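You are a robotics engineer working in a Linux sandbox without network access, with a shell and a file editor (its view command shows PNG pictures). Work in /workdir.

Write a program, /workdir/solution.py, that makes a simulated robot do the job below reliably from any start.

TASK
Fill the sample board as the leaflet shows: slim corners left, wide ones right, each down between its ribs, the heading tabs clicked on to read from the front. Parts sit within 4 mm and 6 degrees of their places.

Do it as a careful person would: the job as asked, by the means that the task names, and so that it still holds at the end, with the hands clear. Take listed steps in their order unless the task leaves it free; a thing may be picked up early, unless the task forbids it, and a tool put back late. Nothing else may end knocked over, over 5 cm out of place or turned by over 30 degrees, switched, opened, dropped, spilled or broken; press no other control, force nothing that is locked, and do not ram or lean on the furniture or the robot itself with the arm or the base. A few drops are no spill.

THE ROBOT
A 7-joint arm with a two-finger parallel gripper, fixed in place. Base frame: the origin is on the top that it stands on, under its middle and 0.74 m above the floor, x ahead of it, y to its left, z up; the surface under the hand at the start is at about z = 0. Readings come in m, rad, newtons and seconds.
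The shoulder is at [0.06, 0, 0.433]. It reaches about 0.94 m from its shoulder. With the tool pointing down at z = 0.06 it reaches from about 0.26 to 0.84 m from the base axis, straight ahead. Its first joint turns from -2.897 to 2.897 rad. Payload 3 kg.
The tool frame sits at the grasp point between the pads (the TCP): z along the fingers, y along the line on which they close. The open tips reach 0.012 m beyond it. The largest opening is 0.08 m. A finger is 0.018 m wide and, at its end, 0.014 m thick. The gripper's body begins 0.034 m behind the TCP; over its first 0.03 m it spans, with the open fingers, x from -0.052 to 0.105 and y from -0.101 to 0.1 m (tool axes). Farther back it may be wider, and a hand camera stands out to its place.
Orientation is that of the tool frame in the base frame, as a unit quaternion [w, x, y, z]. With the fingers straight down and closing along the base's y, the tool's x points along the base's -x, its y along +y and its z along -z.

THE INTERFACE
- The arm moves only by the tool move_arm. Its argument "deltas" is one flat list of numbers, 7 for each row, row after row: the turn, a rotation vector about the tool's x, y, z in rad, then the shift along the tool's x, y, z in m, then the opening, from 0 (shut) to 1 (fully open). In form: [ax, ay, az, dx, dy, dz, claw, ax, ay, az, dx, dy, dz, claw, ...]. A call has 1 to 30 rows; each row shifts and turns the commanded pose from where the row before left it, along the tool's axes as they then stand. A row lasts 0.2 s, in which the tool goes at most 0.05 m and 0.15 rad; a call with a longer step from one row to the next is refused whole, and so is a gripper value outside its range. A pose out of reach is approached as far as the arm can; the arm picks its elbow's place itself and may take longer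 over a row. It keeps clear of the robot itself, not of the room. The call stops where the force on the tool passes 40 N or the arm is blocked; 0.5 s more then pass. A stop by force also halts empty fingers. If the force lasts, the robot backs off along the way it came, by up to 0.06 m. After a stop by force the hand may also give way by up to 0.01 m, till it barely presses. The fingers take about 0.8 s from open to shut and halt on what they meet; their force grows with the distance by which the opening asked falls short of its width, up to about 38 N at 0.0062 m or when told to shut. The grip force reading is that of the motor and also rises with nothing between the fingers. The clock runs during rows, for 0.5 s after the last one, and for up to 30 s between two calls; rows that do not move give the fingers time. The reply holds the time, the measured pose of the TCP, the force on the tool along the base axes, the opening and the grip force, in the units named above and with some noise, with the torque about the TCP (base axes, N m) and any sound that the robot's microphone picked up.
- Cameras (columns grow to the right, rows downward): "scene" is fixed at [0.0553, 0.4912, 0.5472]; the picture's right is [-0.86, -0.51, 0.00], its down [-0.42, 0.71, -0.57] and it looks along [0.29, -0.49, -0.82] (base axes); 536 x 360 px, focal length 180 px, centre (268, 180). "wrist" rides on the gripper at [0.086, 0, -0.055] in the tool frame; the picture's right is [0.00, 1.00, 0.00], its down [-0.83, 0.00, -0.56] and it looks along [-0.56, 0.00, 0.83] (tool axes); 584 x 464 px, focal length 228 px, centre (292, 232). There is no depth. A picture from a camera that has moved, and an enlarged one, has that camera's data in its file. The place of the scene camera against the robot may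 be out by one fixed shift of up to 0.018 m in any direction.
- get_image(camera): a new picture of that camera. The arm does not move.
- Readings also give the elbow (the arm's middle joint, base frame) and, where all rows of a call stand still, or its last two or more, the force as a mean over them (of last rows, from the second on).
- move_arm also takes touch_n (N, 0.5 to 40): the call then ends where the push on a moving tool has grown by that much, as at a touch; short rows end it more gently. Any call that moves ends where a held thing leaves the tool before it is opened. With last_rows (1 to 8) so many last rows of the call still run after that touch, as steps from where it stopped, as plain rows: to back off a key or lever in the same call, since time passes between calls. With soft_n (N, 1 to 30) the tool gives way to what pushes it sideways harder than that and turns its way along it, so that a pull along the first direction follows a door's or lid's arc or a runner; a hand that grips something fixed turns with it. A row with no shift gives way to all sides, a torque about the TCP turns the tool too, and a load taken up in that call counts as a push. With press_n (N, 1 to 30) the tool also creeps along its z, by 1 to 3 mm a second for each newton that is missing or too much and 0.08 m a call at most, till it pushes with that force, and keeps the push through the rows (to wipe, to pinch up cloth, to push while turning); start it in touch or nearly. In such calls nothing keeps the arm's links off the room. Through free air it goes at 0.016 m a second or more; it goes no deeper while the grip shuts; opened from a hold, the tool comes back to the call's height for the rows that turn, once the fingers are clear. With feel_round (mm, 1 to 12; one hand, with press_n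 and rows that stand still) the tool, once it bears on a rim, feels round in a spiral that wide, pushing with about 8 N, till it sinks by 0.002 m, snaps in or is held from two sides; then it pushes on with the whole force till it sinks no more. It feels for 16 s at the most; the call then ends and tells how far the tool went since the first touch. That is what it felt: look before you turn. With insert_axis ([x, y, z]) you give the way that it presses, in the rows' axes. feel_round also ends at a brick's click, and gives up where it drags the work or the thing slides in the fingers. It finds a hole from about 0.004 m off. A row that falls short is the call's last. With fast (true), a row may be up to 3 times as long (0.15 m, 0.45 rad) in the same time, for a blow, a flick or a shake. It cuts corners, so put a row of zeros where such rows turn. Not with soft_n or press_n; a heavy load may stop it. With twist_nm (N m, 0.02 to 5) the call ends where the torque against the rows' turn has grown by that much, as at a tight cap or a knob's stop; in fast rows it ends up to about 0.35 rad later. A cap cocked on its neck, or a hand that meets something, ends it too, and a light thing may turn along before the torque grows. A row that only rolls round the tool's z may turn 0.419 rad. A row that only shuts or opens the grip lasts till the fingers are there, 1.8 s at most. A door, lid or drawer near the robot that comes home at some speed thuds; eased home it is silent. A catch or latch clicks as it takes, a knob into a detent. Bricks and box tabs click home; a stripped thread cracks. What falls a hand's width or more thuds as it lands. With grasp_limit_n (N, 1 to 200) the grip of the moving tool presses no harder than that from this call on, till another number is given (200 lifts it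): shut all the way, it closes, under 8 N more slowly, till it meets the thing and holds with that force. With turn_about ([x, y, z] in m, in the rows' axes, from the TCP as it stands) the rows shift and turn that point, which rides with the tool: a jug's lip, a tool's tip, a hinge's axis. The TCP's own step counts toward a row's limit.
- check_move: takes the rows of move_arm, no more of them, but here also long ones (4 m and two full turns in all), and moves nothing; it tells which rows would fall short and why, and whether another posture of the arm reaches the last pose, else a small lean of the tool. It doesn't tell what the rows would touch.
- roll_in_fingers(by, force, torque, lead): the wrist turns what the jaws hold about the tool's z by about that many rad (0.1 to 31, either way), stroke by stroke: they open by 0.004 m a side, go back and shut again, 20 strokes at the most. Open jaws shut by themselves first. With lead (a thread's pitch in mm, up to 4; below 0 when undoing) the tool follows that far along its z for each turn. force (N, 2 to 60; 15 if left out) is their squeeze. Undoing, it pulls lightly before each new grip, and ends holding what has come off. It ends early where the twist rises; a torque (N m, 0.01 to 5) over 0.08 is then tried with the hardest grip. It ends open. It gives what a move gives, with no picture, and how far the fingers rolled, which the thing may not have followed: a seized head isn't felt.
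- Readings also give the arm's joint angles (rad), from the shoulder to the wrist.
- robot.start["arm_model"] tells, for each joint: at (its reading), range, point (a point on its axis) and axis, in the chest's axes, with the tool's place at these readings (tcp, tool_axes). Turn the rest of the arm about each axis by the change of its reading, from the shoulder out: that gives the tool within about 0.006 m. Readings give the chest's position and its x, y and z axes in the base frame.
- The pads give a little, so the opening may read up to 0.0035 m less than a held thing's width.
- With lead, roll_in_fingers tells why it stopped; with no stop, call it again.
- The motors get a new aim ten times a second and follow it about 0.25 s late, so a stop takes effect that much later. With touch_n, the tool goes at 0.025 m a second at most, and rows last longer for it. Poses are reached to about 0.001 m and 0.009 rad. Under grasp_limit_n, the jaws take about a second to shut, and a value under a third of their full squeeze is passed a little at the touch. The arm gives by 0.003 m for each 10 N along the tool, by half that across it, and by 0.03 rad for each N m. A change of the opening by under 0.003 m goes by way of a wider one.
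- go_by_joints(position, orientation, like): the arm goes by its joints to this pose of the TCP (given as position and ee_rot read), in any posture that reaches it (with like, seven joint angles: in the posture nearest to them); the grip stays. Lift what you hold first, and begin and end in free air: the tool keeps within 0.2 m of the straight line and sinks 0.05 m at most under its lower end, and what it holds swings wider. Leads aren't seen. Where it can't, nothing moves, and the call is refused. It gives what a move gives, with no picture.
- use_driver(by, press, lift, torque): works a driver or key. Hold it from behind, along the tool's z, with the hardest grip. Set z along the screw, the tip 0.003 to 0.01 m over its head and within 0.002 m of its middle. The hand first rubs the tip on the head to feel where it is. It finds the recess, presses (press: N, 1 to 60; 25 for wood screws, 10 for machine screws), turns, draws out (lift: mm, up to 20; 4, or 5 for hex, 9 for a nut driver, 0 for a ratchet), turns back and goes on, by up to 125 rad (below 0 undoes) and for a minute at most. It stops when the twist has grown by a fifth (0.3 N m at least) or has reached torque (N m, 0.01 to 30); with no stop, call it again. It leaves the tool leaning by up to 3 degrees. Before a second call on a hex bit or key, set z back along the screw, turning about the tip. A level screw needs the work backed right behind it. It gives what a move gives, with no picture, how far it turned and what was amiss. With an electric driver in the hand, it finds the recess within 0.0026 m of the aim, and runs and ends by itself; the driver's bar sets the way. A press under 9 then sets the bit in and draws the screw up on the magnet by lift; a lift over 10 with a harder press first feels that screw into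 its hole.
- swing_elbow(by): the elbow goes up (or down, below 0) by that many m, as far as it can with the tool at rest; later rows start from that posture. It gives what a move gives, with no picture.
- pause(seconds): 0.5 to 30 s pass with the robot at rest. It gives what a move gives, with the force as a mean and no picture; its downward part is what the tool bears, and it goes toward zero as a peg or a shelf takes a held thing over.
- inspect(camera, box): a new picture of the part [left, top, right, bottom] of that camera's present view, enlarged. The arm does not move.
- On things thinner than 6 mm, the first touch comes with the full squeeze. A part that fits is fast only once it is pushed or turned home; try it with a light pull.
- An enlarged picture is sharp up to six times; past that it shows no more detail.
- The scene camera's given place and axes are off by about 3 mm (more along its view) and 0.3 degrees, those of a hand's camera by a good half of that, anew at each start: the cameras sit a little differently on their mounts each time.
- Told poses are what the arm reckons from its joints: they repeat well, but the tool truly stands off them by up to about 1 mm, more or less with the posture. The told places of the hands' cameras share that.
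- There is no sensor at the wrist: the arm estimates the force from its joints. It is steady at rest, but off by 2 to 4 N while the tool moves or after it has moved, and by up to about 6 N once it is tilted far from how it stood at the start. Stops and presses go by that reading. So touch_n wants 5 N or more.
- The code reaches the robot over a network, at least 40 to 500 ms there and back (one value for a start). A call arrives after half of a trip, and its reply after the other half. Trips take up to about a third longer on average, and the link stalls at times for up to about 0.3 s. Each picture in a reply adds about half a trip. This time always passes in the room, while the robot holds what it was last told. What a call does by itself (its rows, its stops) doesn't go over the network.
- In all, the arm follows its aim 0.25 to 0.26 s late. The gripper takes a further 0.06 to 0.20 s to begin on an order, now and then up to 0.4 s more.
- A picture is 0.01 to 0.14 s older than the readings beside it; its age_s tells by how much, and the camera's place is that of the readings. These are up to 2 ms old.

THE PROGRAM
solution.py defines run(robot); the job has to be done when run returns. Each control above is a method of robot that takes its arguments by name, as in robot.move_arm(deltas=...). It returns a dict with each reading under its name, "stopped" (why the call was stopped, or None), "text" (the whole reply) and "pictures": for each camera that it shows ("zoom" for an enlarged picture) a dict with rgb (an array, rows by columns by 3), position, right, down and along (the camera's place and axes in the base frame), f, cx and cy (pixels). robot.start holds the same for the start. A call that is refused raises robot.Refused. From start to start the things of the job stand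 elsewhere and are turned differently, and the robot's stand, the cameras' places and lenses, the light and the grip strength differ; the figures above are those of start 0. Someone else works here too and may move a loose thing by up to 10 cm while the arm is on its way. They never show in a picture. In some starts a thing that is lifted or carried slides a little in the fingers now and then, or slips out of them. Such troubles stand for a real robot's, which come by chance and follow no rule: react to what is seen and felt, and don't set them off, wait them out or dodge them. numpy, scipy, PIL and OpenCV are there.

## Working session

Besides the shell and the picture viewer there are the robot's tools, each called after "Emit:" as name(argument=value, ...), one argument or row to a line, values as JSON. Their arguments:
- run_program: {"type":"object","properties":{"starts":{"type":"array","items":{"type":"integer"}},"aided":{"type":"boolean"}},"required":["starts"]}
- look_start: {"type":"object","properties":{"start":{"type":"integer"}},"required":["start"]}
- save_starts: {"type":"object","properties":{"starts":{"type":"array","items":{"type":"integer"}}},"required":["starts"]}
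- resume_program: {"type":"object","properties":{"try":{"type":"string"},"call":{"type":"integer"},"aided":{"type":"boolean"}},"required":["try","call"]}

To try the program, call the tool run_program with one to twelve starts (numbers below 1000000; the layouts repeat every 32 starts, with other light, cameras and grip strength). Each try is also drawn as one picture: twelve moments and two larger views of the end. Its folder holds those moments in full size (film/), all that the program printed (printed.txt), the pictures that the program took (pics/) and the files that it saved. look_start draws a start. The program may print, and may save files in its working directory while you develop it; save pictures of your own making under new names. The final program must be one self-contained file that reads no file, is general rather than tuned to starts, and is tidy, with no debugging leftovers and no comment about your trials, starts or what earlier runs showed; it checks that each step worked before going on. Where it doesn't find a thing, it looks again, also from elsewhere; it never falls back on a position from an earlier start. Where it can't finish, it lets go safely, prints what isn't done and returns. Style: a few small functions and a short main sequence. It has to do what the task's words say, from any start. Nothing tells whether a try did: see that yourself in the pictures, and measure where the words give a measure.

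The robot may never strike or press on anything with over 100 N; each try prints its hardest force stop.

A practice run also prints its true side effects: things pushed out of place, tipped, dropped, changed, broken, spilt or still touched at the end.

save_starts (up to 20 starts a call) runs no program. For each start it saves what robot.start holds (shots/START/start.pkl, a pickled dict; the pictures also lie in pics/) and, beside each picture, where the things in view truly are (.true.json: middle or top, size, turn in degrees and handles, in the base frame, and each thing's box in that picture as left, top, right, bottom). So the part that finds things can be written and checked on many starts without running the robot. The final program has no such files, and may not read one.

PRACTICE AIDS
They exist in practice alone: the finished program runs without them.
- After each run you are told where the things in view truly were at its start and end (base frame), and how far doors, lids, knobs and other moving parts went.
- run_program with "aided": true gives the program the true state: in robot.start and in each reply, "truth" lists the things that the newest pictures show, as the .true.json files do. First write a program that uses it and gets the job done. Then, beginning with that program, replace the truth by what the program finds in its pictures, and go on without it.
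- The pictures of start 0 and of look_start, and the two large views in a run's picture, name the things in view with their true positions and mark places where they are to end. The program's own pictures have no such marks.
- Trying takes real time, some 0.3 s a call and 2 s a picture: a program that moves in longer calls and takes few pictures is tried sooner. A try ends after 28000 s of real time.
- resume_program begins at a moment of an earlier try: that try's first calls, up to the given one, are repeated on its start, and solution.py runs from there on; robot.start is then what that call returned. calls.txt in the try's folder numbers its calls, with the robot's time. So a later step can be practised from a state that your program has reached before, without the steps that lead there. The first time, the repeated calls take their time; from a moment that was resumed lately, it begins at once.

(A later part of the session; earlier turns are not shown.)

```bash
cd /workdir && cat build.sh && cat p1_model.py && cat p2_see.py
```

```text
#!/bin/bash
cd /workdir
if [ "$1" = final ]; then cat p[0-9]_*.py > solution.py; else cat p[0-9]_*.py dbg.py > solution.py; fi
python -c "import ast;ast.parse(open('solution.py').read())" && wc -l solution.py
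"""Fills the corner sample board. The hand camera finds the board, the room and the pieces;
each piece is then picked, checked in the hand, put in its place and checked again."""
from dataclasses import dataclass
from functools import cache
from itertools import islice, product

import cv2
import numpy as np
from scipy.optimize import least_squares, linear_sum_assignment
from scipy.spatial.transform import Rotation

# Lengths are in m. A pose is (x, y, z, yaw, pitch). The board's frame has x to the back and y to the left.
FELT_HALF, FELT_Z, RIM, RIB = np.array([0.1525, 0.162]), 0.014, 0.006, 0.005
COLUMNS = (("slim", 0.012, 0.108, "green"), ("medium", 0.017, 0.0, "blue"), ("wide", 0.022, -0.108, "orange"))
ROWS = (("red", -0.0894), ("brown", -0.0387), ("gold", 0.012), ("white", 0.0627), ("black", 0.1134))
LEG, TAB_LENGTH, TAB_WIDTH, TAB_HEIGHT, PEG_ROW = 0.066, 0.068, 0.020, 0.013, 0.1402
LEAFLET_HEIGHT, LEAFLET_DEPTH = 0.265, 0.193

SHOULDER = np.array([0.06, 0.0, 0.433])
FLIP = np.diag([-1.0, 1.0, -1.0, 1.0])  # from the hand's frame (z up the fingers, camera at -x) to the tool's
PLATE = ((-0.15, 0.146), (-0.13, 0.217), (0.07, 0.10))
HAND = (((-0.022, 0.022), (-0.104, 0.104), (0.034, 0.105)),   # body
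        ((-0.112, 0.055), (-0.018, 0.018), (0.045, 0.085)),   # camera and bracket
        ((-0.045, 0.045), (-0.045, 0.045), (0.105, 0.290)),   # flange
        ((-0.070, 0.0), (-0.070, 0.0), (0.110, 0.155)))       # handle

# Each colour is a line from sheen to shade: log red/green, log blue/green, log brightness against the ground.
SHADES = {"table": ((0.15, -0.29, 0.3), (0.15, -0.29, -0.9)),
          "felt": ((-0.12, 0.01, 0.3), (-0.14, 0.0, -0.8)),
          "black": ((-0.03, 0.02, -0.2), (-0.03, 0.01, -1.8)),
          "white": ((0.0, -0.02, 0.9), (0.0, -0.02, 0.1)),
          "gold": ((0.03, -0.5, 0.5), (0.25, -1.2, -0.5)),
          "brown": ((0.14, -0.06, -0.1), (0.38, -0.3, -1.0)),
          "red": ((0.43, 0.0, 0.1), (1.2, -0.1, -0.8)),
          "green": ((-0.3, -0.15, 0.0), (-0.9, -0.4, -0.8)),
          "blue": ((-0.25, 0.3, 0.0), (-0.7, 0.7, -0.8)),
          "orange": ((0.38, -0.33, 0.2), (0.7, -1.0, -0.7))}


@dataclass(eq=False)
class Piece:
    """A corner (origin at its outer apex, legs along x and y) or a tab (origin in its middle, x up its text)."""
    name: str
    colour: str
    width: float
    outline: np.ndarray  # a row for each side, anticlockwise: start x, start y, height, whether it is painted
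    goal: np.ndarray
    text: str = ""
    pose: np.ndarray = None


def list_pieces(board):
    """The pieces in the leaflet's order; a column is filled from the front, which leaves room for the fingers."""
    corners, tabs = [], []
    a, b = TAB_WIDTH / 2, TAB_LENGTH / 2
    for size, w, y, tab_colour in COLUMNS:
        vee = np.array([(0, 0, 0.0166, 1), (LEG, 0, 0.015, 0), (LEG, w, 0.015, 1),
                        (w, w, 0.015, 1), (w, LEG, 0.015, 0), (0, LEG, 0.0166, 1)])
        corners += [Piece(f"{size} {colour} corner", colour, w, vee, compose(board, (x, y, FELT_Z, 0.75 * np.pi, 0)))
                    for colour, x in ROWS]
        block = np.array([(u, v, TAB_HEIGHT, 1) for u, v in ((-a, -b), (a, -b), (a, b), (-a, b))])
        tabs.append(Piece(f"{size} tab", tab_colour, TAB_WIDTH, block,
                          compose(board, (PEG_ROW, y, FELT_Z, 0, 0)), size.upper()))
    return corners + tabs


# ---------------------------------------------------------------- geometry

def frame(pose):
    """The 4 x 4 matrix of a pose, or of each of many."""
    pose = np.asarray(pose, float)
    matrix = np.zeros(pose.shape[:-1] + (4, 4))
    matrix[..., :3, :3] = Rotation.from_euler("ZY", pose[..., 3:]).as_matrix()
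    matrix[..., :3, 3], matrix[..., 3, 3] = pose[..., :3], 1
    return matrix


def carry(matrix, points):
    return points @ np.swapaxes(matrix[..., :3, :3], -1, -2) + matrix[..., None, :3, 3]


def local(pose, points):
    return carry(np.linalg.inv(frame(pose)), points)


def compose(level, pose):
    """A pose that is given in the frame of a level one, in the base frame."""
    pose = np.asarray(pose, float)
    return np.r_[carry(frame(level), pose[None, :3])[0], level[3] + pose[3], pose[4]]


def wrap(angle):
    return (angle + np.pi) % (2 * np.pi) - np.pi


def bearing(point):
    return np.arctan2(point[1] - SHOULDER[1], point[0] - SHOULDER[0])


def up(pose, height):
    return pose + np.array([0, 0, height, 0, 0])


def lattice(box, step):
    """Points that fill a box, which is given by its range along each axis."""
    axes = [np.linspace(low, high, int(np.ceil((high - low) / step)) + 1) for low, high in box]
    return np.stack(np.meshgrid(*axes, indexing="ij"), -1).reshape(-1, len(box))


def fingers(opening):
    """Boxes round the tips and the shanks of both fingers."""
    gap = opening / 2
    return [box for s in (1, -1) for box in (
        ((-0.009, 0.009), sorted((s * gap, s * (gap + 0.014))), (-0.012, 0.007)),
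        ((-0.011, 0.011), sorted((s * (gap + 0.003), s * (gap + 0.028))), (0.012, 0.04)))]


# ---------------------------------------------------------------- seeing

def tints(rgb):
    log = np.log(cv2.GaussianBlur(np.float32(rgb), (0, 0), 0.7) + 6)
    return np.dstack([log[..., 0] - log[..., 1], log[..., 2] - log[..., 1], log.mean(-1)])


def nearest_shade(tint, brightness_weight):
    """For each pixel, the number of the colour that it is most like."""
    weight = np.float32([1, 1, brightness_weight])
    gaps = []
    for start, end in np.float32(list(SHADES.values())) * weight:
        offset, line = tint * weight - start, end - start
        share = np.clip(offset @ line / (line @ line + 1e-9), 0, 1)
        gaps.append(np.square(offset - share[..., None] * line).sum(-1))
    return np.argmin(gaps, 0)


class View:
    """A picture of the hand camera, sorted into colours, with what the hand hides left out."""

    def __init__(self, picture, hand, opening, grey, mount):
        self.told = np.eye(4)
        self.told[:3] = np.transpose([picture[key] for key in ("right", "down", "along", "position")])
        self.focal, self.centre = picture["f"], np.array([picture["cx"], picture["cy"]]) - 0.5
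        self.remount(mount)
        self.tint = tints(picture["rgb"]) - grey
        self.clear = np.ones(self.tint.shape[:2], np.float32)
        for box in fingers(opening) + [((-0.022, 0.022), (-0.104, 0.104), (0.036, 0.06))]:
            self.hide(carry(hand, lattice(box, 1)))
        ground = self.clear * (nearest_shade(self.tint, 0) < 2)
        light, weight = (cv2.GaussianBlur(image, (0, 0), 20) for image in (ground * self.tint[..., 2], ground))
        self.tint[..., 2] -= light / (weight + 1e-6)
        self.label = nearest_shade(self.tint, 0.2)

    def remount(self, mount):
        """Corrects the camera's told place by a shift and a turn in its own axes."""
        error = np.eye(4)
        error[:3, :3], error[:3, 3] = Rotation.from_rotvec(mount[3:]).as_matrix(), mount[:3]
        self.camera = self.told @ error
        self.eye = self.camera[:3, 3]

    def pixels(self, points):
        seen = (points - self.eye) @ self.camera[:3, :3]
        return self.centre + self.focal * seen[..., :2] / np.maximum(seen[..., 2:], 0.01)

    def on_plane(self, pixels, z):
        rays = np.c_[(pixels - self.centre) / self.focal, np.ones(len(pixels))] @ self.camera[:3, :3].T
        return self.eye + rays * (z - self.eye[2]) / rays[:, 2:]

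    def hide(self, points):
        hull = cv2.convexHull(np.int32(self.pixels(points).round()))
        cv2.fillConvexPoly(self.clear, hull, 0)
        cv2.polylines(self.clear, [hull], True, 0, 5)

    def paint(self, colour):
        mask = np.float32(self.label == list(SHADES).index(colour))
        if colour == "black":  # the ground's tint bleeds a pixel deep into so dark a paint
            mask = cv2.dilate(mask, cv2.getStructuringElement(cv2.MORPH_CROSS, (3, 3)))
        if colour in [column[3] for column in COLUMNS]:
            lettering = int(0.008 * self.focal / self.eye[2]) * 2 + 1
            mask = cv2.morphologyEx(mask, cv2.MORPH_CLOSE, cv2.getStructuringElement(cv2.MORPH_ELLIPSE, (lettering,) * 2))
        return cv2.GaussianBlur(mask, (0, 0), 0.8)

    def read(self, image, points):
        """The values of an image at points (rows by columns by 3) of the room; 0 outside the picture."""
        return cv2.remap(image, np.float32(self.pixels(points)), None, cv2.INTER_LINEAR)


def floor_grid(pose, half, step):
    """A square of level points round a pose, in rows along its x and columns along its y."""
    points = carry(frame(pose), lattice(((-half, half), (-half, half), (0, 0)), step))
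    side = round(len(points) ** 0.5)
    return points.reshape(side, side, 3)


def largest_patch(mask, trim):
    """The largest connected part of a mask that is at least trim cells across."""
    mask = cv2.morphologyEx(np.uint8(mask), cv2.MORPH_OPEN, np.ones((trim, trim), np.uint8))
    count, labels, stats, _ = cv2.connectedComponentsWithStats(mask)
    return labels == (1 + stats[1:, cv2.CC_STAT_AREA].argmax() if count > 1 else -1)


def spot_board(view):
    """The rough pose of the board, or None unless all its felt is in view."""
    grid = floor_grid((*view.eye[:2], FELT_Z, 0, 0), 0.6, 0.003)
    felt = grid[largest_patch(view.read(view.paint("felt") * view.clear, grid) > 0.5, 5)]
    if len(felt) < 4:
        return None
    centre, size, degrees = cv2.minAreaRect(np.float32(felt[:, :2]))
    if np.abs(np.sort(size) - 2 * FELT_HALF).max() > 0.02:
        return None
    yaw = np.radians(degrees) + (size[0] > size[1]) * np.pi / 2
    return np.array([*centre, 0, wrap(yaw + np.pi * (np.cos(yaw - bearing(centre)) < 0)), 0])


def felt_border(view):
    """The places in the picture, finer than a pixel, where felt or grey turns into wood."""
    warmth = view.tint[..., 0] - view.tint[..., 1] - 0.17
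    clear = cv2.erode(view.clear, np.ones((21, 21)))
    found = []
    for du, dv in ((1, 0), (0, 1)):
        here, there = warmth[:-1, :-1], np.roll(warmth, (-dv, -du), (0, 1))[:-1, :-1]
        v, u = np.nonzero((here * there < 0) & (clear[:-1, :-1] > 0))
        share = here[v, u] / (here[v, u] - there[v, u])
        found.append(np.c_[u + share * du, v + share * dv])
    return np.concatenate(found)


def calibrate(views, board):
    """Fits the camera's mount and the board's pose to the felt's border. Also gives the misfit, in pixels."""
    def misfit(x, view, pixels):
        view.remount(x[:6])
        points = view.on_plane(pixels, FELT_Z)
        outside = (np.abs(local((x[6], x[7], 0, x[8], 0), points)[:, :2]) - FELT_HALF).max(1)
        return outside * view.focal / np.linalg.norm(points - view.eye, axis=1) - 100 * x[9]

    def misfits(x, edges):
        return np.concatenate([misfit(x, view, pixels) for view, pixels in edges] + [x[:6] / 0.01])

    x = np.r_[np.zeros(6), board[[0, 1, 3]], 0]
    borders = [(view, felt_border(view)) for view in views]
    for reach in (12, 4, 1.5):
        edges = [(view, pixels[np.abs(misfit(x, view, pixels)) < reach]) for view, pixels in borders]
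        x = least_squares(misfits, x, args=(edges,), loss="cauchy", f_scale=reach / 5, x_scale=0.001).x
    return x[:6], np.array([x[6], x[7], 0, x[8], 0]), np.median(np.abs(misfits(x, edges)))


class Room:
    """The table between its walls and the leaflet on it, as a map of heights."""
    CELL, HALF = 0.001, 0.9

    def __init__(self, views, board):
        self.board = board
        grid = floor_grid(board, 0.8, 0.004)
        wood = np.max([view.read(view.paint("table") * view.clear, grid) for view in views], 0) > 0.6
        wood |= (np.abs(local(board, grid)[..., :2]) < FELT_HALF + 2 * RIM).all(-1)
        wood = largest_patch(wood, 3)
        table = grid[wood]
        self.axes = min(((0, 0, 0, board[3] + turn, 0) for turn in np.arange(-0.3, 0.3, 0.005)),
                        key=lambda axes: np.ptp(local(axes, table)[:, 1]))
        x, y, _ = local(self.axes, table).T
        self.back, self.right, self.left = x.max(), y.min(), y.max()
        x, y, _ = np.moveaxis(local(self.axes, grid), -1, 0)
        behind = (local(board, grid)[..., 0] > 0) & (x < self.back) & (y > self.right) & (y < self.left)
        leaflet = largest_patch(behind & ~wood, 9)
        self.foot, self.sides = x[leaflet].min(), (y[leaflet].min(), y[leaflet].max())
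        self.wedge = carry(frame(self.axes), np.array([(self.foot + u, v, z) for v in self.sides for u, z in (
            (0, 0), (LEAFLET_DEPTH, 0), (LEAFLET_DEPTH, LEAFLET_HEIGHT))]))
        self.bare = self.draw_heights()

    def draw_heights(self):
        grid = floor_grid(np.zeros(5), self.HALF, self.CELL)
        x, y, _ = np.moveaxis(local(self.axes, grid), -1, 0)
        gap = 0.007
        heights = np.clip((x + gap - self.foot) / LEAFLET_DEPTH * LEAFLET_HEIGHT, 0, LEAFLET_HEIGHT + gap)
        heights *= (y > self.sides[0] - gap) & (y < self.sides[1] + gap)
        heights[(x > self.back - gap) | (y < self.right + gap) | (y > self.left - gap)] = 2
        heights[(np.abs(local(self.board, grid)[..., :2]) < FELT_HALF + RIM + 0.002).all(-1)] = FELT_Z
        return np.float32(heights)

    def blank(self, view):
        """Leaves the walls, the leaflet and the robot's plate out of a view."""
        pixels = np.argwhere(np.ones_like(view.clear))[:, ::-1]
        view.clear *= (self.under(view.on_plane(pixels, 0)) < 0.02).reshape(view.clear.shape)
        view.hide(self.wedge)
        view.hide(lattice(PLATE, 1))

    def cells(self, points):
        last = len(self.bare) - 1
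        return np.int32(np.clip((points[..., :2] + self.HALF) / self.CELL + 0.5, 0, last))

    def under(self, points, heights=None):
        cells = self.cells(points)
        return (self.bare if heights is None else heights)[cells[..., 0], cells[..., 1]]


def likeness(piece, matrices, sights, reach):
    """For each placing of a piece, from 0 to 1: how well its paint fills its outline and ends there."""
    start, end = piece.outline[:, :2], np.roll(piece.outline[:, :2], -1, 0)
    lengths = np.linalg.norm(end - start, axis=1)
    counts = np.int32(np.ceil(lengths / 0.009))
    side, share = np.repeat(np.arange(len(counts)), counts), np.concatenate([(np.arange(n) + 0.5) / n for n in counts])
    along, (height, painted) = (end - start)[side], piece.outline[side, 2:].T
    tops = carry(matrices, np.c_[start[side] + share[:, None] * along, height])
    normals = np.c_[along[:, 1], -along[:, 0], 0 * side] / lengths[side, None] @ np.swapaxes(matrices[:, :3, :3], 1, 2)
    total, weight, best_seen = 0, 1e-9, 0
    for view, paint in sights:
        slant = (view.eye - tops) / (view.eye - tops)[..., 2:]
        facing = (slant * normals).sum(-1)
        flank = (facing > 0) * painted
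        edges = tops - (flank * height)[..., None] * matrices[:, None, :3, 2]
        seen = view.read(view.clear, edges - reach * normals) * view.read(view.clear, edges + reach * normals)
        # A flank that is seen at a grazing angle mirrors the ground, so its foot is a poor witness.
        trust = seen * np.where(flank * (facing < 0.5), 0.3, 1) / (1 + 16 * np.square(slant[..., :2]).sum(-1) ** 2)
        contrast = sum(view.read(paint, edges - k * reach * normals) - view.read(paint, edges + k * reach * normals)
                       for k in (0.5, 1)) / 2
        filled = (seen * view.read(paint, tops - 0.006 * normals)).sum(1) / (seen.sum(1) + 1e-9)
        total, weight = total + (trust * contrast).sum(1) * filled, weight + trust.sum(1)
        best_seen = np.maximum(best_seen, seen.mean(1))
    return total / weight * np.minimum(best_seen / 0.6, 1)


def fit(piece, sights, place, start, steps):
    """Climbs from a start to the pose whose placing best explains the pictures; gives it with its likeness."""
    moves = np.array(list(product(*[(0, -step, step) if step else (0,) for step in steps])))
    for scale in (4, 4, 2, 2, 2, 1, 1, 1, 0.5, 0.5, 0.25, 0.25):
        trials = start + scale * moves
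        start = trials[likeness(piece, place(trials), sights, max(0.0015 * scale, 0.002)).argmax()]
    return start, likeness(piece, place(start[None]), sights, 0.003)[0]


def search(pieces, views, room):
    """Finds the pieces of one colour anywhere on the table; the pose of one that isn't seen becomes None."""
    sights = [(view, view.paint(pieces[0].colour)) for view in views]
    grid = floor_grid(room.board, 0.7, 0.005)
    grid[..., 2] = room.under(grid)
    seen = np.sum([view.read(paint * view.clear, grid + (0, 0, 0.015)) for view, paint in sights], 0)
    seeds = grid[(seen > 0.5 * np.sum([view.read(view.clear, grid) for view in views], 0) + 0.1) & (grid[..., 2] < 0.02)]
    model, yaws = pieces[len(pieces) // 2], np.arange(0, 2 * np.pi, 0.2)
    poses = np.array([(*seed, yaw, 0) for seed in seeds for yaw in yaws]).reshape(-1, 5)
    if not model.text:
        poses[:, :3] = carry(frame(poses), np.array([(-0.008, -0.008, 0)]))[:, 0]
    scores = np.concatenate([likeness(model, frame(some), sights, 0.007)
                             for some in np.split(poses, range(5000, len(poses), 5000)) if len(some)] + [[]])
    found = []
    while len(found) < len(pieces) + 2 and scores.max(initial=0) > 0.15:
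        best = poses[scores.argmax()]
        scores[np.linalg.norm(poses[:, :2] - best[:2], axis=1) < 0.03] = 0
        found.append([fit(piece, sights, frame, best, (0.001, 0.001, 0, 0.02, 0)) for piece in pieces])
    for piece in pieces:
        piece.pose = None
    table = np.array([[score for _, score in fits] for fits in found]).reshape(-1, len(pieces))
    for spot, number in zip(*linear_sum_assignment(-table)):
        if table[spot, number] > 0.35:
            pieces[number].pose = found[spot][number][0]


def refit(piece, view, place, start, spread, steps):
    """Fits a piece in one close view, beginning anywhere within spread of start; None if it isn't there."""
    sights = [(view, view.paint(piece.colour))]
    scale = np.where(steps, steps, 1)
    trials = start + scale * lattice([(-r, r) for r in np.divide(spread, scale)], 5)
    best = trials[likeness(piece, place(trials), sights, 0.006).argmax()]
    pose, score = fit(piece, sights, place, best, steps)
    return pose if score > 0.45 else None
```

```bash
cd /workdir && cat p3_plan.py && cat p4_act.py
```

```text
# ---------------------------------------------------------------- planning

@dataclass(eq=False)
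class Grasp:
    pose: np.ndarray  # of the hand in the piece's frame, before the fingers shut
    held: np.ndarray  # the same, once they have drawn the piece into line
    width: float
    opening: float
    lengthwise: bool  # only such a grasp leaves room to put the piece in its place


def list_grasps(piece):
    """The ways to hold a piece, best first: by its length, across it, and for tight spots askew or off centre."""
    w, quarter = piece.width, np.pi / 2
    if piece.text:
        lengthwise = [(0, 0, yaw) for yaw in (0, np.pi)]
        across = [(0, y, yaw) for y in (0, 0.022, -0.022) for yaw in (quarter, -quarter)]
    else:
        lengthwise = [spot for v, turn in ((w / 2, 0), (w / 2, np.pi), (0.004, 0))
                      for spot in ((LEG / 2, v, turn - quarter), (v, LEG / 2, turn + np.pi))]
        across = [spot for u, turn in product((w + 0.014, w + 0.024, 0.057), (np.pi, 0))
                  for spot in ((u, w / 2, turn), (w / 2, u, turn + quarter))]
    kinds = [(lengthwise, TAB_LENGTH if piece.text else LEG, 0, 0)]
    kinds += [(across, w, skew, shift) for shift in (0, 0.016, -0.016) for skew in (0, 0.25, -0.25, 0.5, -0.5, 0.7, -0.7)]
    grasps = []
    for spots, width, skew, shift in kinds:
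        opening = min(width / np.cos(skew) + 0.018 * abs(np.tan(skew)) + 2 * abs(shift) + 0.013, 0.08)
        tips = RIB + 0.001 if spots is lengthwise and not piece.text else 0.003
        for pitch, (x, y, yaw) in product((0, 0.3, 0.55, -0.25, 0.8), spots):
            ahead, height = 0.006 * np.sin(pitch), tips + tip_drop(pitch)
            grasps.append(Grasp(compose((x, y, 0, yaw + skew, 0), (ahead, shift, height, 0, pitch)),
                                compose((x, y, 0, yaw, 0), (ahead, 0, height, 0, pitch)), width, opening, spots is lengthwise))
    return grasps


def tip_drop(pitch):
    """How far the lowest edge of a fingertip lies under the grasp point."""
    return 0.012 * np.cos(pitch) + 0.009 * abs(np.sin(pitch))


def hover(pose, piece_pose):
    """A hand's pose, raised till the piece clears the others."""
    return up(pose, max(0.042 - piece_pose[2], 0.025))


def wrist(poses):
    """The middle and the axis of the arm's wrist joint."""
    lean = frame(poses)[..., :3, 2]
    top = poses[..., :3] + 0.207 * lean
    axis = np.cross(lean, (top - SHOULDER) * (1, 1, 0))
    axis /= np.linalg.norm(axis, axis=-1, keepdims=True)
    return top + 0.088 * np.cross(lean, axis), axis


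def cramped(poses):
    """Whether the elbow would have to fold up to its stop."""
    return np.linalg.norm(wrist(poses)[0] - SHOULDER, axis=-1).min() < 0.21


def outward(pose, distance):
    return pose + distance * np.array([np.cos(bearing(pose)), np.sin(bearing(pose)), 0, 0, 0])


def roll(pose):
    """The hand's turn against the arm, 0 in the middle of the last joint's range."""
    return wrap(pose[3] - bearing(pose) - np.pi / 4)


def route(room, start, end):
    """A way that bends round the robot's base and turns the hand well off the walls and the leaflet."""
    def in_the_open(pose):
        pose = outward(pose, max(0.35 - np.hypot(*(pose[:2] - SHOULDER[:2])), 0))
        if room:
            x, y, _ = local(room.axes, pose[None, :3])[0]
            pose[:2] = compose(room.axes, (min(x, room.foot - 0.1), np.clip(y, room.right + 0.16, room.left - 0.16), 0, 0, 0))[:2]
        pose[2] = max(0.095, min(start[2], end[2]))
        return pose

    ends = [(np.hypot(*(p[:2] - SHOULDER[:2])), bearing(p), np.clip(roll(q) + bearing(q) - bearing(p), -2.6, 2.6), p[4])
            for p, q in ((in_the_open(start), start), (in_the_open(end), end))]
    arc = [(SHOULDER[0] + r * np.cos(a), r * np.sin(a), 0, a + turn + np.pi / 4, pitch) for r, a, turn, pitch in np.linspace(*ends, 6)]
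    return [in_the_open(np.array(pose)) for pose in arc] + [end]


def refine(poses, step, turn):
    """The same way in steps of at most this length and turn."""
    way = [poses[0]]
    for pose in poses[1:]:
        change = pose - way[-1]
        change[3] = wrap(change[3])
        count = int(max(np.linalg.norm(change[:3]) / step, np.linalg.norm(change[3:]) / turn)) + 1
        way += list(way[-1] + np.outer(np.arange(1, count + 1) / count, change))
    return np.array(way)


def rim_points(piece):
    """Points along the lower and the upper edge of a piece."""
    ring = np.linspace(piece.outline[:, :2], np.roll(piece.outline[:, :2], -1, 0), 9).reshape(-1, 2)
    return np.r_[np.c_[ring, np.full(len(ring), 0.002)], np.c_[ring, np.full(len(ring), 0.017)]]


def height_map(room, pieces):
    heights = room.bare.copy()
    for piece in sorted((piece for piece in pieces if piece.pose is not None), key=lambda piece: piece.pose[2]):
        cells = room.cells(carry(frame(piece.pose), piece.outline[:, :3]))[:, ::-1].copy()
        top = piece.pose[2] + piece.outline[:, 2].max() + 0.002
        cv2.fillPoly(heights, [cells], top)
        cv2.polylines(heights, [cells], True, top, 4)
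    return heights


@cache
def hand_points(opening):
    return np.concatenate([lattice(box, 0.02) for box in HAND] + [lattice(box, 0.006) for box in fingers(opening)])


def is_free(room, heights, points, gap=0.0):
    low, high = np.transpose(PLATE)
    in_plate = ((points > low - gap) & (points < high + gap)).all(-1)
    return not (in_plate | (points[..., 2] < room.under(points, heights))).any()


def is_clear(room, heights, poses, opening, load=np.zeros((0, 3))):
    """Whether the hand, the wrist and a load (points in the hand's frame) can go along these poses."""
    if not is_free(room, heights, carry(frame(poses[-1]), hand_points(opening))):
        return False
    way = refine(poses, 0.02, 0.2)
    middle, axis = wrist(way)
    joint = middle[:, None] + axis[:, None] * np.linspace(-0.06, 0.13, 5)[:, None] - (0, 0, 0.055)
    return (not cramped(way) and max(abs(roll(pose)) for pose in way) < 2.8 and is_free(room, heights, joint)
            and is_free(room, heights, carry(frame(way), load), 0.005)
            and is_free(room, heights, carry(frame(way), hand_points(opening))))


# ---------------------------------------------------------------- acting

class Trouble(Exception):
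    """A step has not worked."""


class Arm:
    """Moves the hand through poses, always counting from where it was last measured."""

    def __init__(self, robot):
        self.robot, self.opening = robot, 0.08
        self.note(robot.start)

    def note(self, reply):
        self.reply, self.width = reply, reply["gripper_width"]
        tool = np.eye(4)
        tool[:3, :3], tool[:3, 3] = Rotation.from_quat(np.roll(reply["ee_rot"], -1)).as_matrix(), reply["position"]
        self.hand = tool @ FLIP
        yaw, pitch, _ = Rotation.from_matrix(self.hand[:3, :3]).as_euler("ZYX")
        self.pose = np.r_[reply["position"], yaw, pitch]

    def rows(self, poses):
        tools = np.r_[[self.hand], frame(poses)] @ FLIP
        steps = np.linalg.inv(tools[:-1]) @ tools[1:]
        turns = Rotation.from_matrix(steps[:, :3, :3]).as_rotvec()
        return np.c_[turns, steps[:, :3, 3], np.full(len(steps), self.opening / 0.08)].ravel().tolist()

    def reaches(self, poses):
        try:
            return "every row is in reach" in self.robot.check_move(deltas=self.rows(poses))["text"]
        except self.robot.Refused:
            return False

    def attempt(self, poses, step=0.04, **options):
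        """Goes as far along the poses as it can; tells whether it got to the last."""
        way = refine([self.pose, *poses], step, 0.125)[1:]
        for stretch in np.array_split(way, -(-len(way) // 30)):
            self.note(self.robot.move_arm(deltas=self.rows(stretch), **options))
            miss = self.pose - stretch[-1]
            if self.reply["stopped"] or np.linalg.norm(miss[:3]) > 0.008 or abs(wrap(miss[3])) > 0.06:
                return False
        return True

    def go(self, poses, **options):
        if not self.attempt(poses, **options):
            raise Trouble(f"the arm did not arrive ({self.reply['stopped'] or 'it fell short'})")

    def grip(self, opening):
        self.opening = opening
        self.note(self.robot.move_arm(deltas=[0] * 6 + [opening / 0.08]))


class Job:
    """What is known of the place, and the steps that are taken in it."""

    def __init__(self, robot):
        self.arm, self.room, self.pieces = Arm(robot), None, []
        self.grey, self.mount = None, np.zeros(6)

    def look(self):
        picture = self.arm.robot.get_image(camera="wrist")["pictures"]["wrist"]
        if self.grey is None:  # the gripper's grey body fills the picture's last rows
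            self.grey = np.median(tints(picture["rgb"])[-10:], (0, 1))
        return View(picture, self.arm.hand, self.arm.width, self.grey, self.mount)

    def look_from(self, pose):
        while cramped(outward(pose, -0.015)):
            pose = outward(pose, 0.01)
        self.arm.go(route(self.room, self.arm.pose, pose))
        return self.look()

    def find_board(self):
        """Finds the board from above and calibrates the camera on it; gives its pose and the views."""
        self.arm.go([up(self.arm.pose, max(0.3 - self.arm.pose[2], 0))])
        for y in (0.05, 0.18, -0.08):
            first = self.look_from(np.array([0.38, y, 0.34, 0, 0.45]))
            board = spot_board(first)
            if board is not None:
                views = [first] + [self.look_from(compose(board, pose)) for pose in BOARD_VIEWS]
                self.mount, board, misfit = calibrate(views, board)
                if misfit < 0.3:
                    return board, views
        raise Trouble("the board was not found")

    def look_round(self, board, shift=0.0):
        return [self.look_from(compose(board, np.add(pose, (shift, 0, 0, 0, 0)))) for pose in TABLE_VIEWS]

    def find_pieces(self, views):
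        for view in views:
            view.remount(self.mount)
            self.room.blank(view)
        for colour in dict.fromkeys(piece.colour for piece in self.pieces):
            search([piece for piece in self.pieces if piece.colour == colour], views, self.room)

    def survey(self, shift=0.0):
        board = self.room.board
        self.find_pieces(self.look_round(board, shift) + [self.look_from(compose(board, pose)) for pose in BOARD_VIEWS[:1]])

    def begin(self):
        board, views = self.find_board()
        views += self.look_round(board)
        for view in views:
            view.remount(self.mount)
        self.room, self.pieces = Room(views, board), list_pieces(board)
        self.find_pieces(views)

    def recheck(self, piece, expected):
        """Measures a piece from close by."""
        rise = 0.001 * (expected[2] > 0.005)
        piece.pose = refit(piece, self.look(), frame, expected, (0.015, 0.015, 0, 0.2, 0), (0.001, 0.001, rise, 0.02, 0))
        if piece.pose is None:
            raise Trouble(f"the {piece.name} is not where it was")

    def choose(self, piece):
        """A grasp and a target: the piece's place, else the rib behind it, else a spot to take it from anew."""
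        room, heights = self.room, height_map(self.room, self.pieces)
        others = height_map(room, [other for other in self.pieces if other is not piece])
        grasps, rim = list_grasps(piece), rim_points(piece)

        def way(start, pose, grip):
            hand = compose(pose, grip)
            return route(room, start, hover(hand, pose)) + [hand]

        def can_hold(grasp, pose):
            approach = way(self.arm.pose, pose, grasp.held)
            return is_clear(room, others, approach[-3:], grasp.opening, local(grasp.held, rim)) and self.arm.reaches(approach)

        @cache
        def can_take(grasp):
            approach = way(self.arm.pose, piece.pose, grasp.pose)
            return (is_clear(room, heights, approach, grasp.opening)
                    and is_clear(room, others, approach[-3:], grasp.width, local(grasp.held, rim)) and self.arm.reaches(approach))

        def can_bring(grasp, target):
            lifted = hover(compose(piece.pose, grasp.pose), piece.pose)
            return can_take(grasp) and can_hold(grasp, target) and is_clear(
                room, others, [lifted] + way(lifted, target, grasp.held), grasp.width, local(grasp.held, rim))

        targets = [piece.goal] + [behind(piece, back) for back in (0.012, 0.02, 0.027, 0.034, 0.041) if is_slidable(piece)]
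        endings = [(grasp, target) for target in targets for grasp in grasps if grasp.lengthwise]
        for grasp, target in endings:
            if can_bring(grasp, target):
                return grasp, target
        firsts = list(islice(filter(can_take, grasps), 4))
        seconds = list(islice((grasp for grasp, target in endings if firsts and can_hold(grasp, target)), 3))
        for spot in free_spots(room, others, piece):
            if any(can_hold(second, spot) for second in seconds):
                for first in firsts:
                    if can_bring(first, spot):
                        return first, spot
        raise Trouble(f"there is no way to take the {piece.name} to its place")

    def pick(self, piece, grasp):
        """Takes hold of a piece and lifts it; gives False if a close look shows that a new plan is needed."""
        planned, self.arm.opening = piece.pose, grasp.opening
        self.arm.go(route(self.room, self.arm.pose, hover(compose(planned, grasp.pose), planned)))
        self.recheck(piece, planned)
        if np.linalg.norm(piece.pose[:2] - planned[:2]) > 0.006 or abs(wrap(piece.pose[3] - planned[3])) > 0.1:
            return False
        hand = compose(piece.pose, grasp.pose)
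        self.arm.go([up(hand, 0.02), hand], touch_n=7)
        self.arm.grip(0)
        if not -0.005 < self.arm.width - grasp.width < grasp.opening - grasp.width - 0.006:
            self.arm.grip(grasp.opening)
            raise Trouble(f"the fingers missed the {piece.name}")
        self.arm.go([hover(hand, piece.pose)], step=0.015)
        return True

    def put(self, piece, grasp, target):
        hand = compose(target, grasp.held)
        self.arm.go(route(self.room, self.arm.pose, hover(hand, target)))
        in_hand = np.linalg.inv(frame(grasp.held))
        spread = (0.015, 0, 0.005, 0 if grasp.lengthwise else 0.8, 0.2)
        held = refit(piece, self.look(), lambda poses: frame(poses) @ in_hand, self.arm.pose, spread,
                     (0.001, 0.001, 0.001, 0.02, 0.02))
        if held is None:
            raise Trouble(f"the {piece.name} is not in the hand")
        slip = held - self.arm.pose
        hand = hand - slip * (1, 1, 0, 1, 0)
        self.arm.go([hover(hand, target), up(hand, 0.016)], step=0.02)
        self.arm.attempt([up(hand, 0.009), up(hand, -0.002)], step=0.004, touch_n=6)
        if piece.text and target is piece.goal:
            self.press(hand)
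        self.arm.grip(grasp.opening)
        self.arm.go([hover(hand, target)], step=0.015)
        self.recheck(piece, target)

    def press(self, hand):
        self.arm.attempt([self.arm.pose] * 10, press_n=25, feel_round=3)

    def slide(self, piece):
        """Pushes a corner that lies behind its slot into it, the fingers astride its apex."""
        heights = height_map(self.room, [other for other in self.pieces if other is not piece])
        ahead = np.r_[piece.goal[:3], self.room.board[3], 0]
        back = local(ahead, piece.pose[None, :3])[0, 0]
        for pitch, opening in product((0.15, 0.35, 0.55), (0.04, 0.025)):
            lead, drop = 0.009 * np.cos(pitch) + 0.012 * np.sin(pitch), tip_drop(pitch)
            end = compose(ahead, (lead - opening / 2, 0, RIB + 0.002 + drop, 0, pitch))
            start = compose(ahead, (lead - opening / 2 + back + 0.01, 0, RIB + 0.002 + drop, 0, pitch))
            approach = route(self.room, self.arm.pose, up(start, 0.025))
            if is_clear(self.room, heights, approach + [start, end], opening) and self.arm.reaches(approach + [start, end]):
                self.arm.opening = opening
                self.arm.go(approach)
                self.arm.go([start], touch_n=7)
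                self.arm.attempt([end], step=0.004, touch_n=7)
                self.arm.go([start, up(start, 0.025)], step=0.015)
                self.recheck(piece, piece.goal)
                return True
        return False

    def let_go(self):
        """Sets down whatever the hand may hold, and raises the hand."""
        if self.arm.opening == 0 and self.arm.width > 0.005:
            self.arm.attempt([up(self.arm.pose, 0.016 - self.arm.pose[2])], touch_n=6)
            self.arm.grip(min(self.arm.width + 0.008, 0.08))
        self.arm.attempt([up(self.arm.pose, max(0.065 - self.arm.pose[2], 0))], step=0.015)

    def settle(self, piece):
        """Works on a piece till it is seen in its place, looking round afresh after any trouble."""
        for attempt in range(8):
            try:
                if piece.pose is None:
                    self.survey(shift=0.04 * (attempt % 3 - 1))
                elif is_home(piece):
                    return
                elif not (lies_behind(piece) and self.slide(piece)):
                    grasp, target = self.choose(piece)
                    if self.pick(piece, grasp):
                        self.put(piece, grasp, target)
            except Trouble as trouble:
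                print(f"Trying again: {trouble}.")
                self.let_go()
                piece.pose = None


BOARD_VIEWS = ((0.05, 0, 0.28, 0, 0.45), (0.03, 0, 0.24, -1.0, 0.4), (0, 0, 0.24, 1.5, 0.4))
TABLE_VIEWS = ((-0.02, 0.28, 0.26, 0, 0.5), (0.2, 0.28, 0.28, 0, 0.3), (0.2, -0.28, 0.28, 0, 0.3), (0, -0.28, 0.26, 0, 0.5))


def behind(piece, back):
    return compose(piece.goal, (-back * 0.5 ** 0.5, -back * 0.5 ** 0.5, RIB, 0, 0))


def is_slidable(piece):
    """Whether the rib behind its slot is broad enough to lay it on."""
    return not piece.text and piece.colour != ROWS[-1][0]


def lies_behind(piece):
    x, y, _ = local(piece.goal, piece.pose[None, :3])[0]
    return is_slidable(piece) and -0.066 < x + y < 0 and abs(x - y) < 0.01 and abs(wrap(piece.pose[3] - piece.goal[3])) < 0.15


def is_home(piece):
    if piece.pose is None:
        return False
    miss = carry(frame(piece.pose), piece.outline[:, :3]) - carry(frame(piece.goal), piece.outline[:, :3])
    return np.linalg.norm(miss, axis=1).max() < 0.0045


def free_spots(room, heights, piece):
    """Poses on the bare table with room all round the piece, in easy reach, the nearest first."""
    spots = lattice(((0.1, 0.6), (-0.6, 0.6), (0, 0), (piece.goal[3],) * 2, (0, 0)), 0.025)
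    spots = spots[np.abs(np.hypot(*(spots[:, :2] - SHOULDER[:2]).T) - 0.4) < 0.12]
    room_needed = (rim_points(piece)[:, None] + lattice(((-0.012, 0.012), (-0.012, 0.012), (0, 0)), 0.012)).reshape(-1, 3)
    for spot in spots[np.argsort(np.linalg.norm(spots[:, :2] - piece.pose[:2], axis=1))]:
        if np.linalg.norm(spot[:2] - piece.pose[:2]) > 0.04 and is_free(room, heights, carry(frame(spot), room_needed)):
            yield spot


def run(robot):
    job = Job(robot)
    try:
        job.begin()
        for piece in job.pieces:
            job.settle(piece)
        job.survey()
    except Trouble as trouble:
        print(f"Stopped: {trouble}.")
        job.let_go()
    left = [piece.name for piece in job.pieces if not is_home(piece)]
    print("Not done: " + ", ".join(left) if left else "The board is filled.")
```

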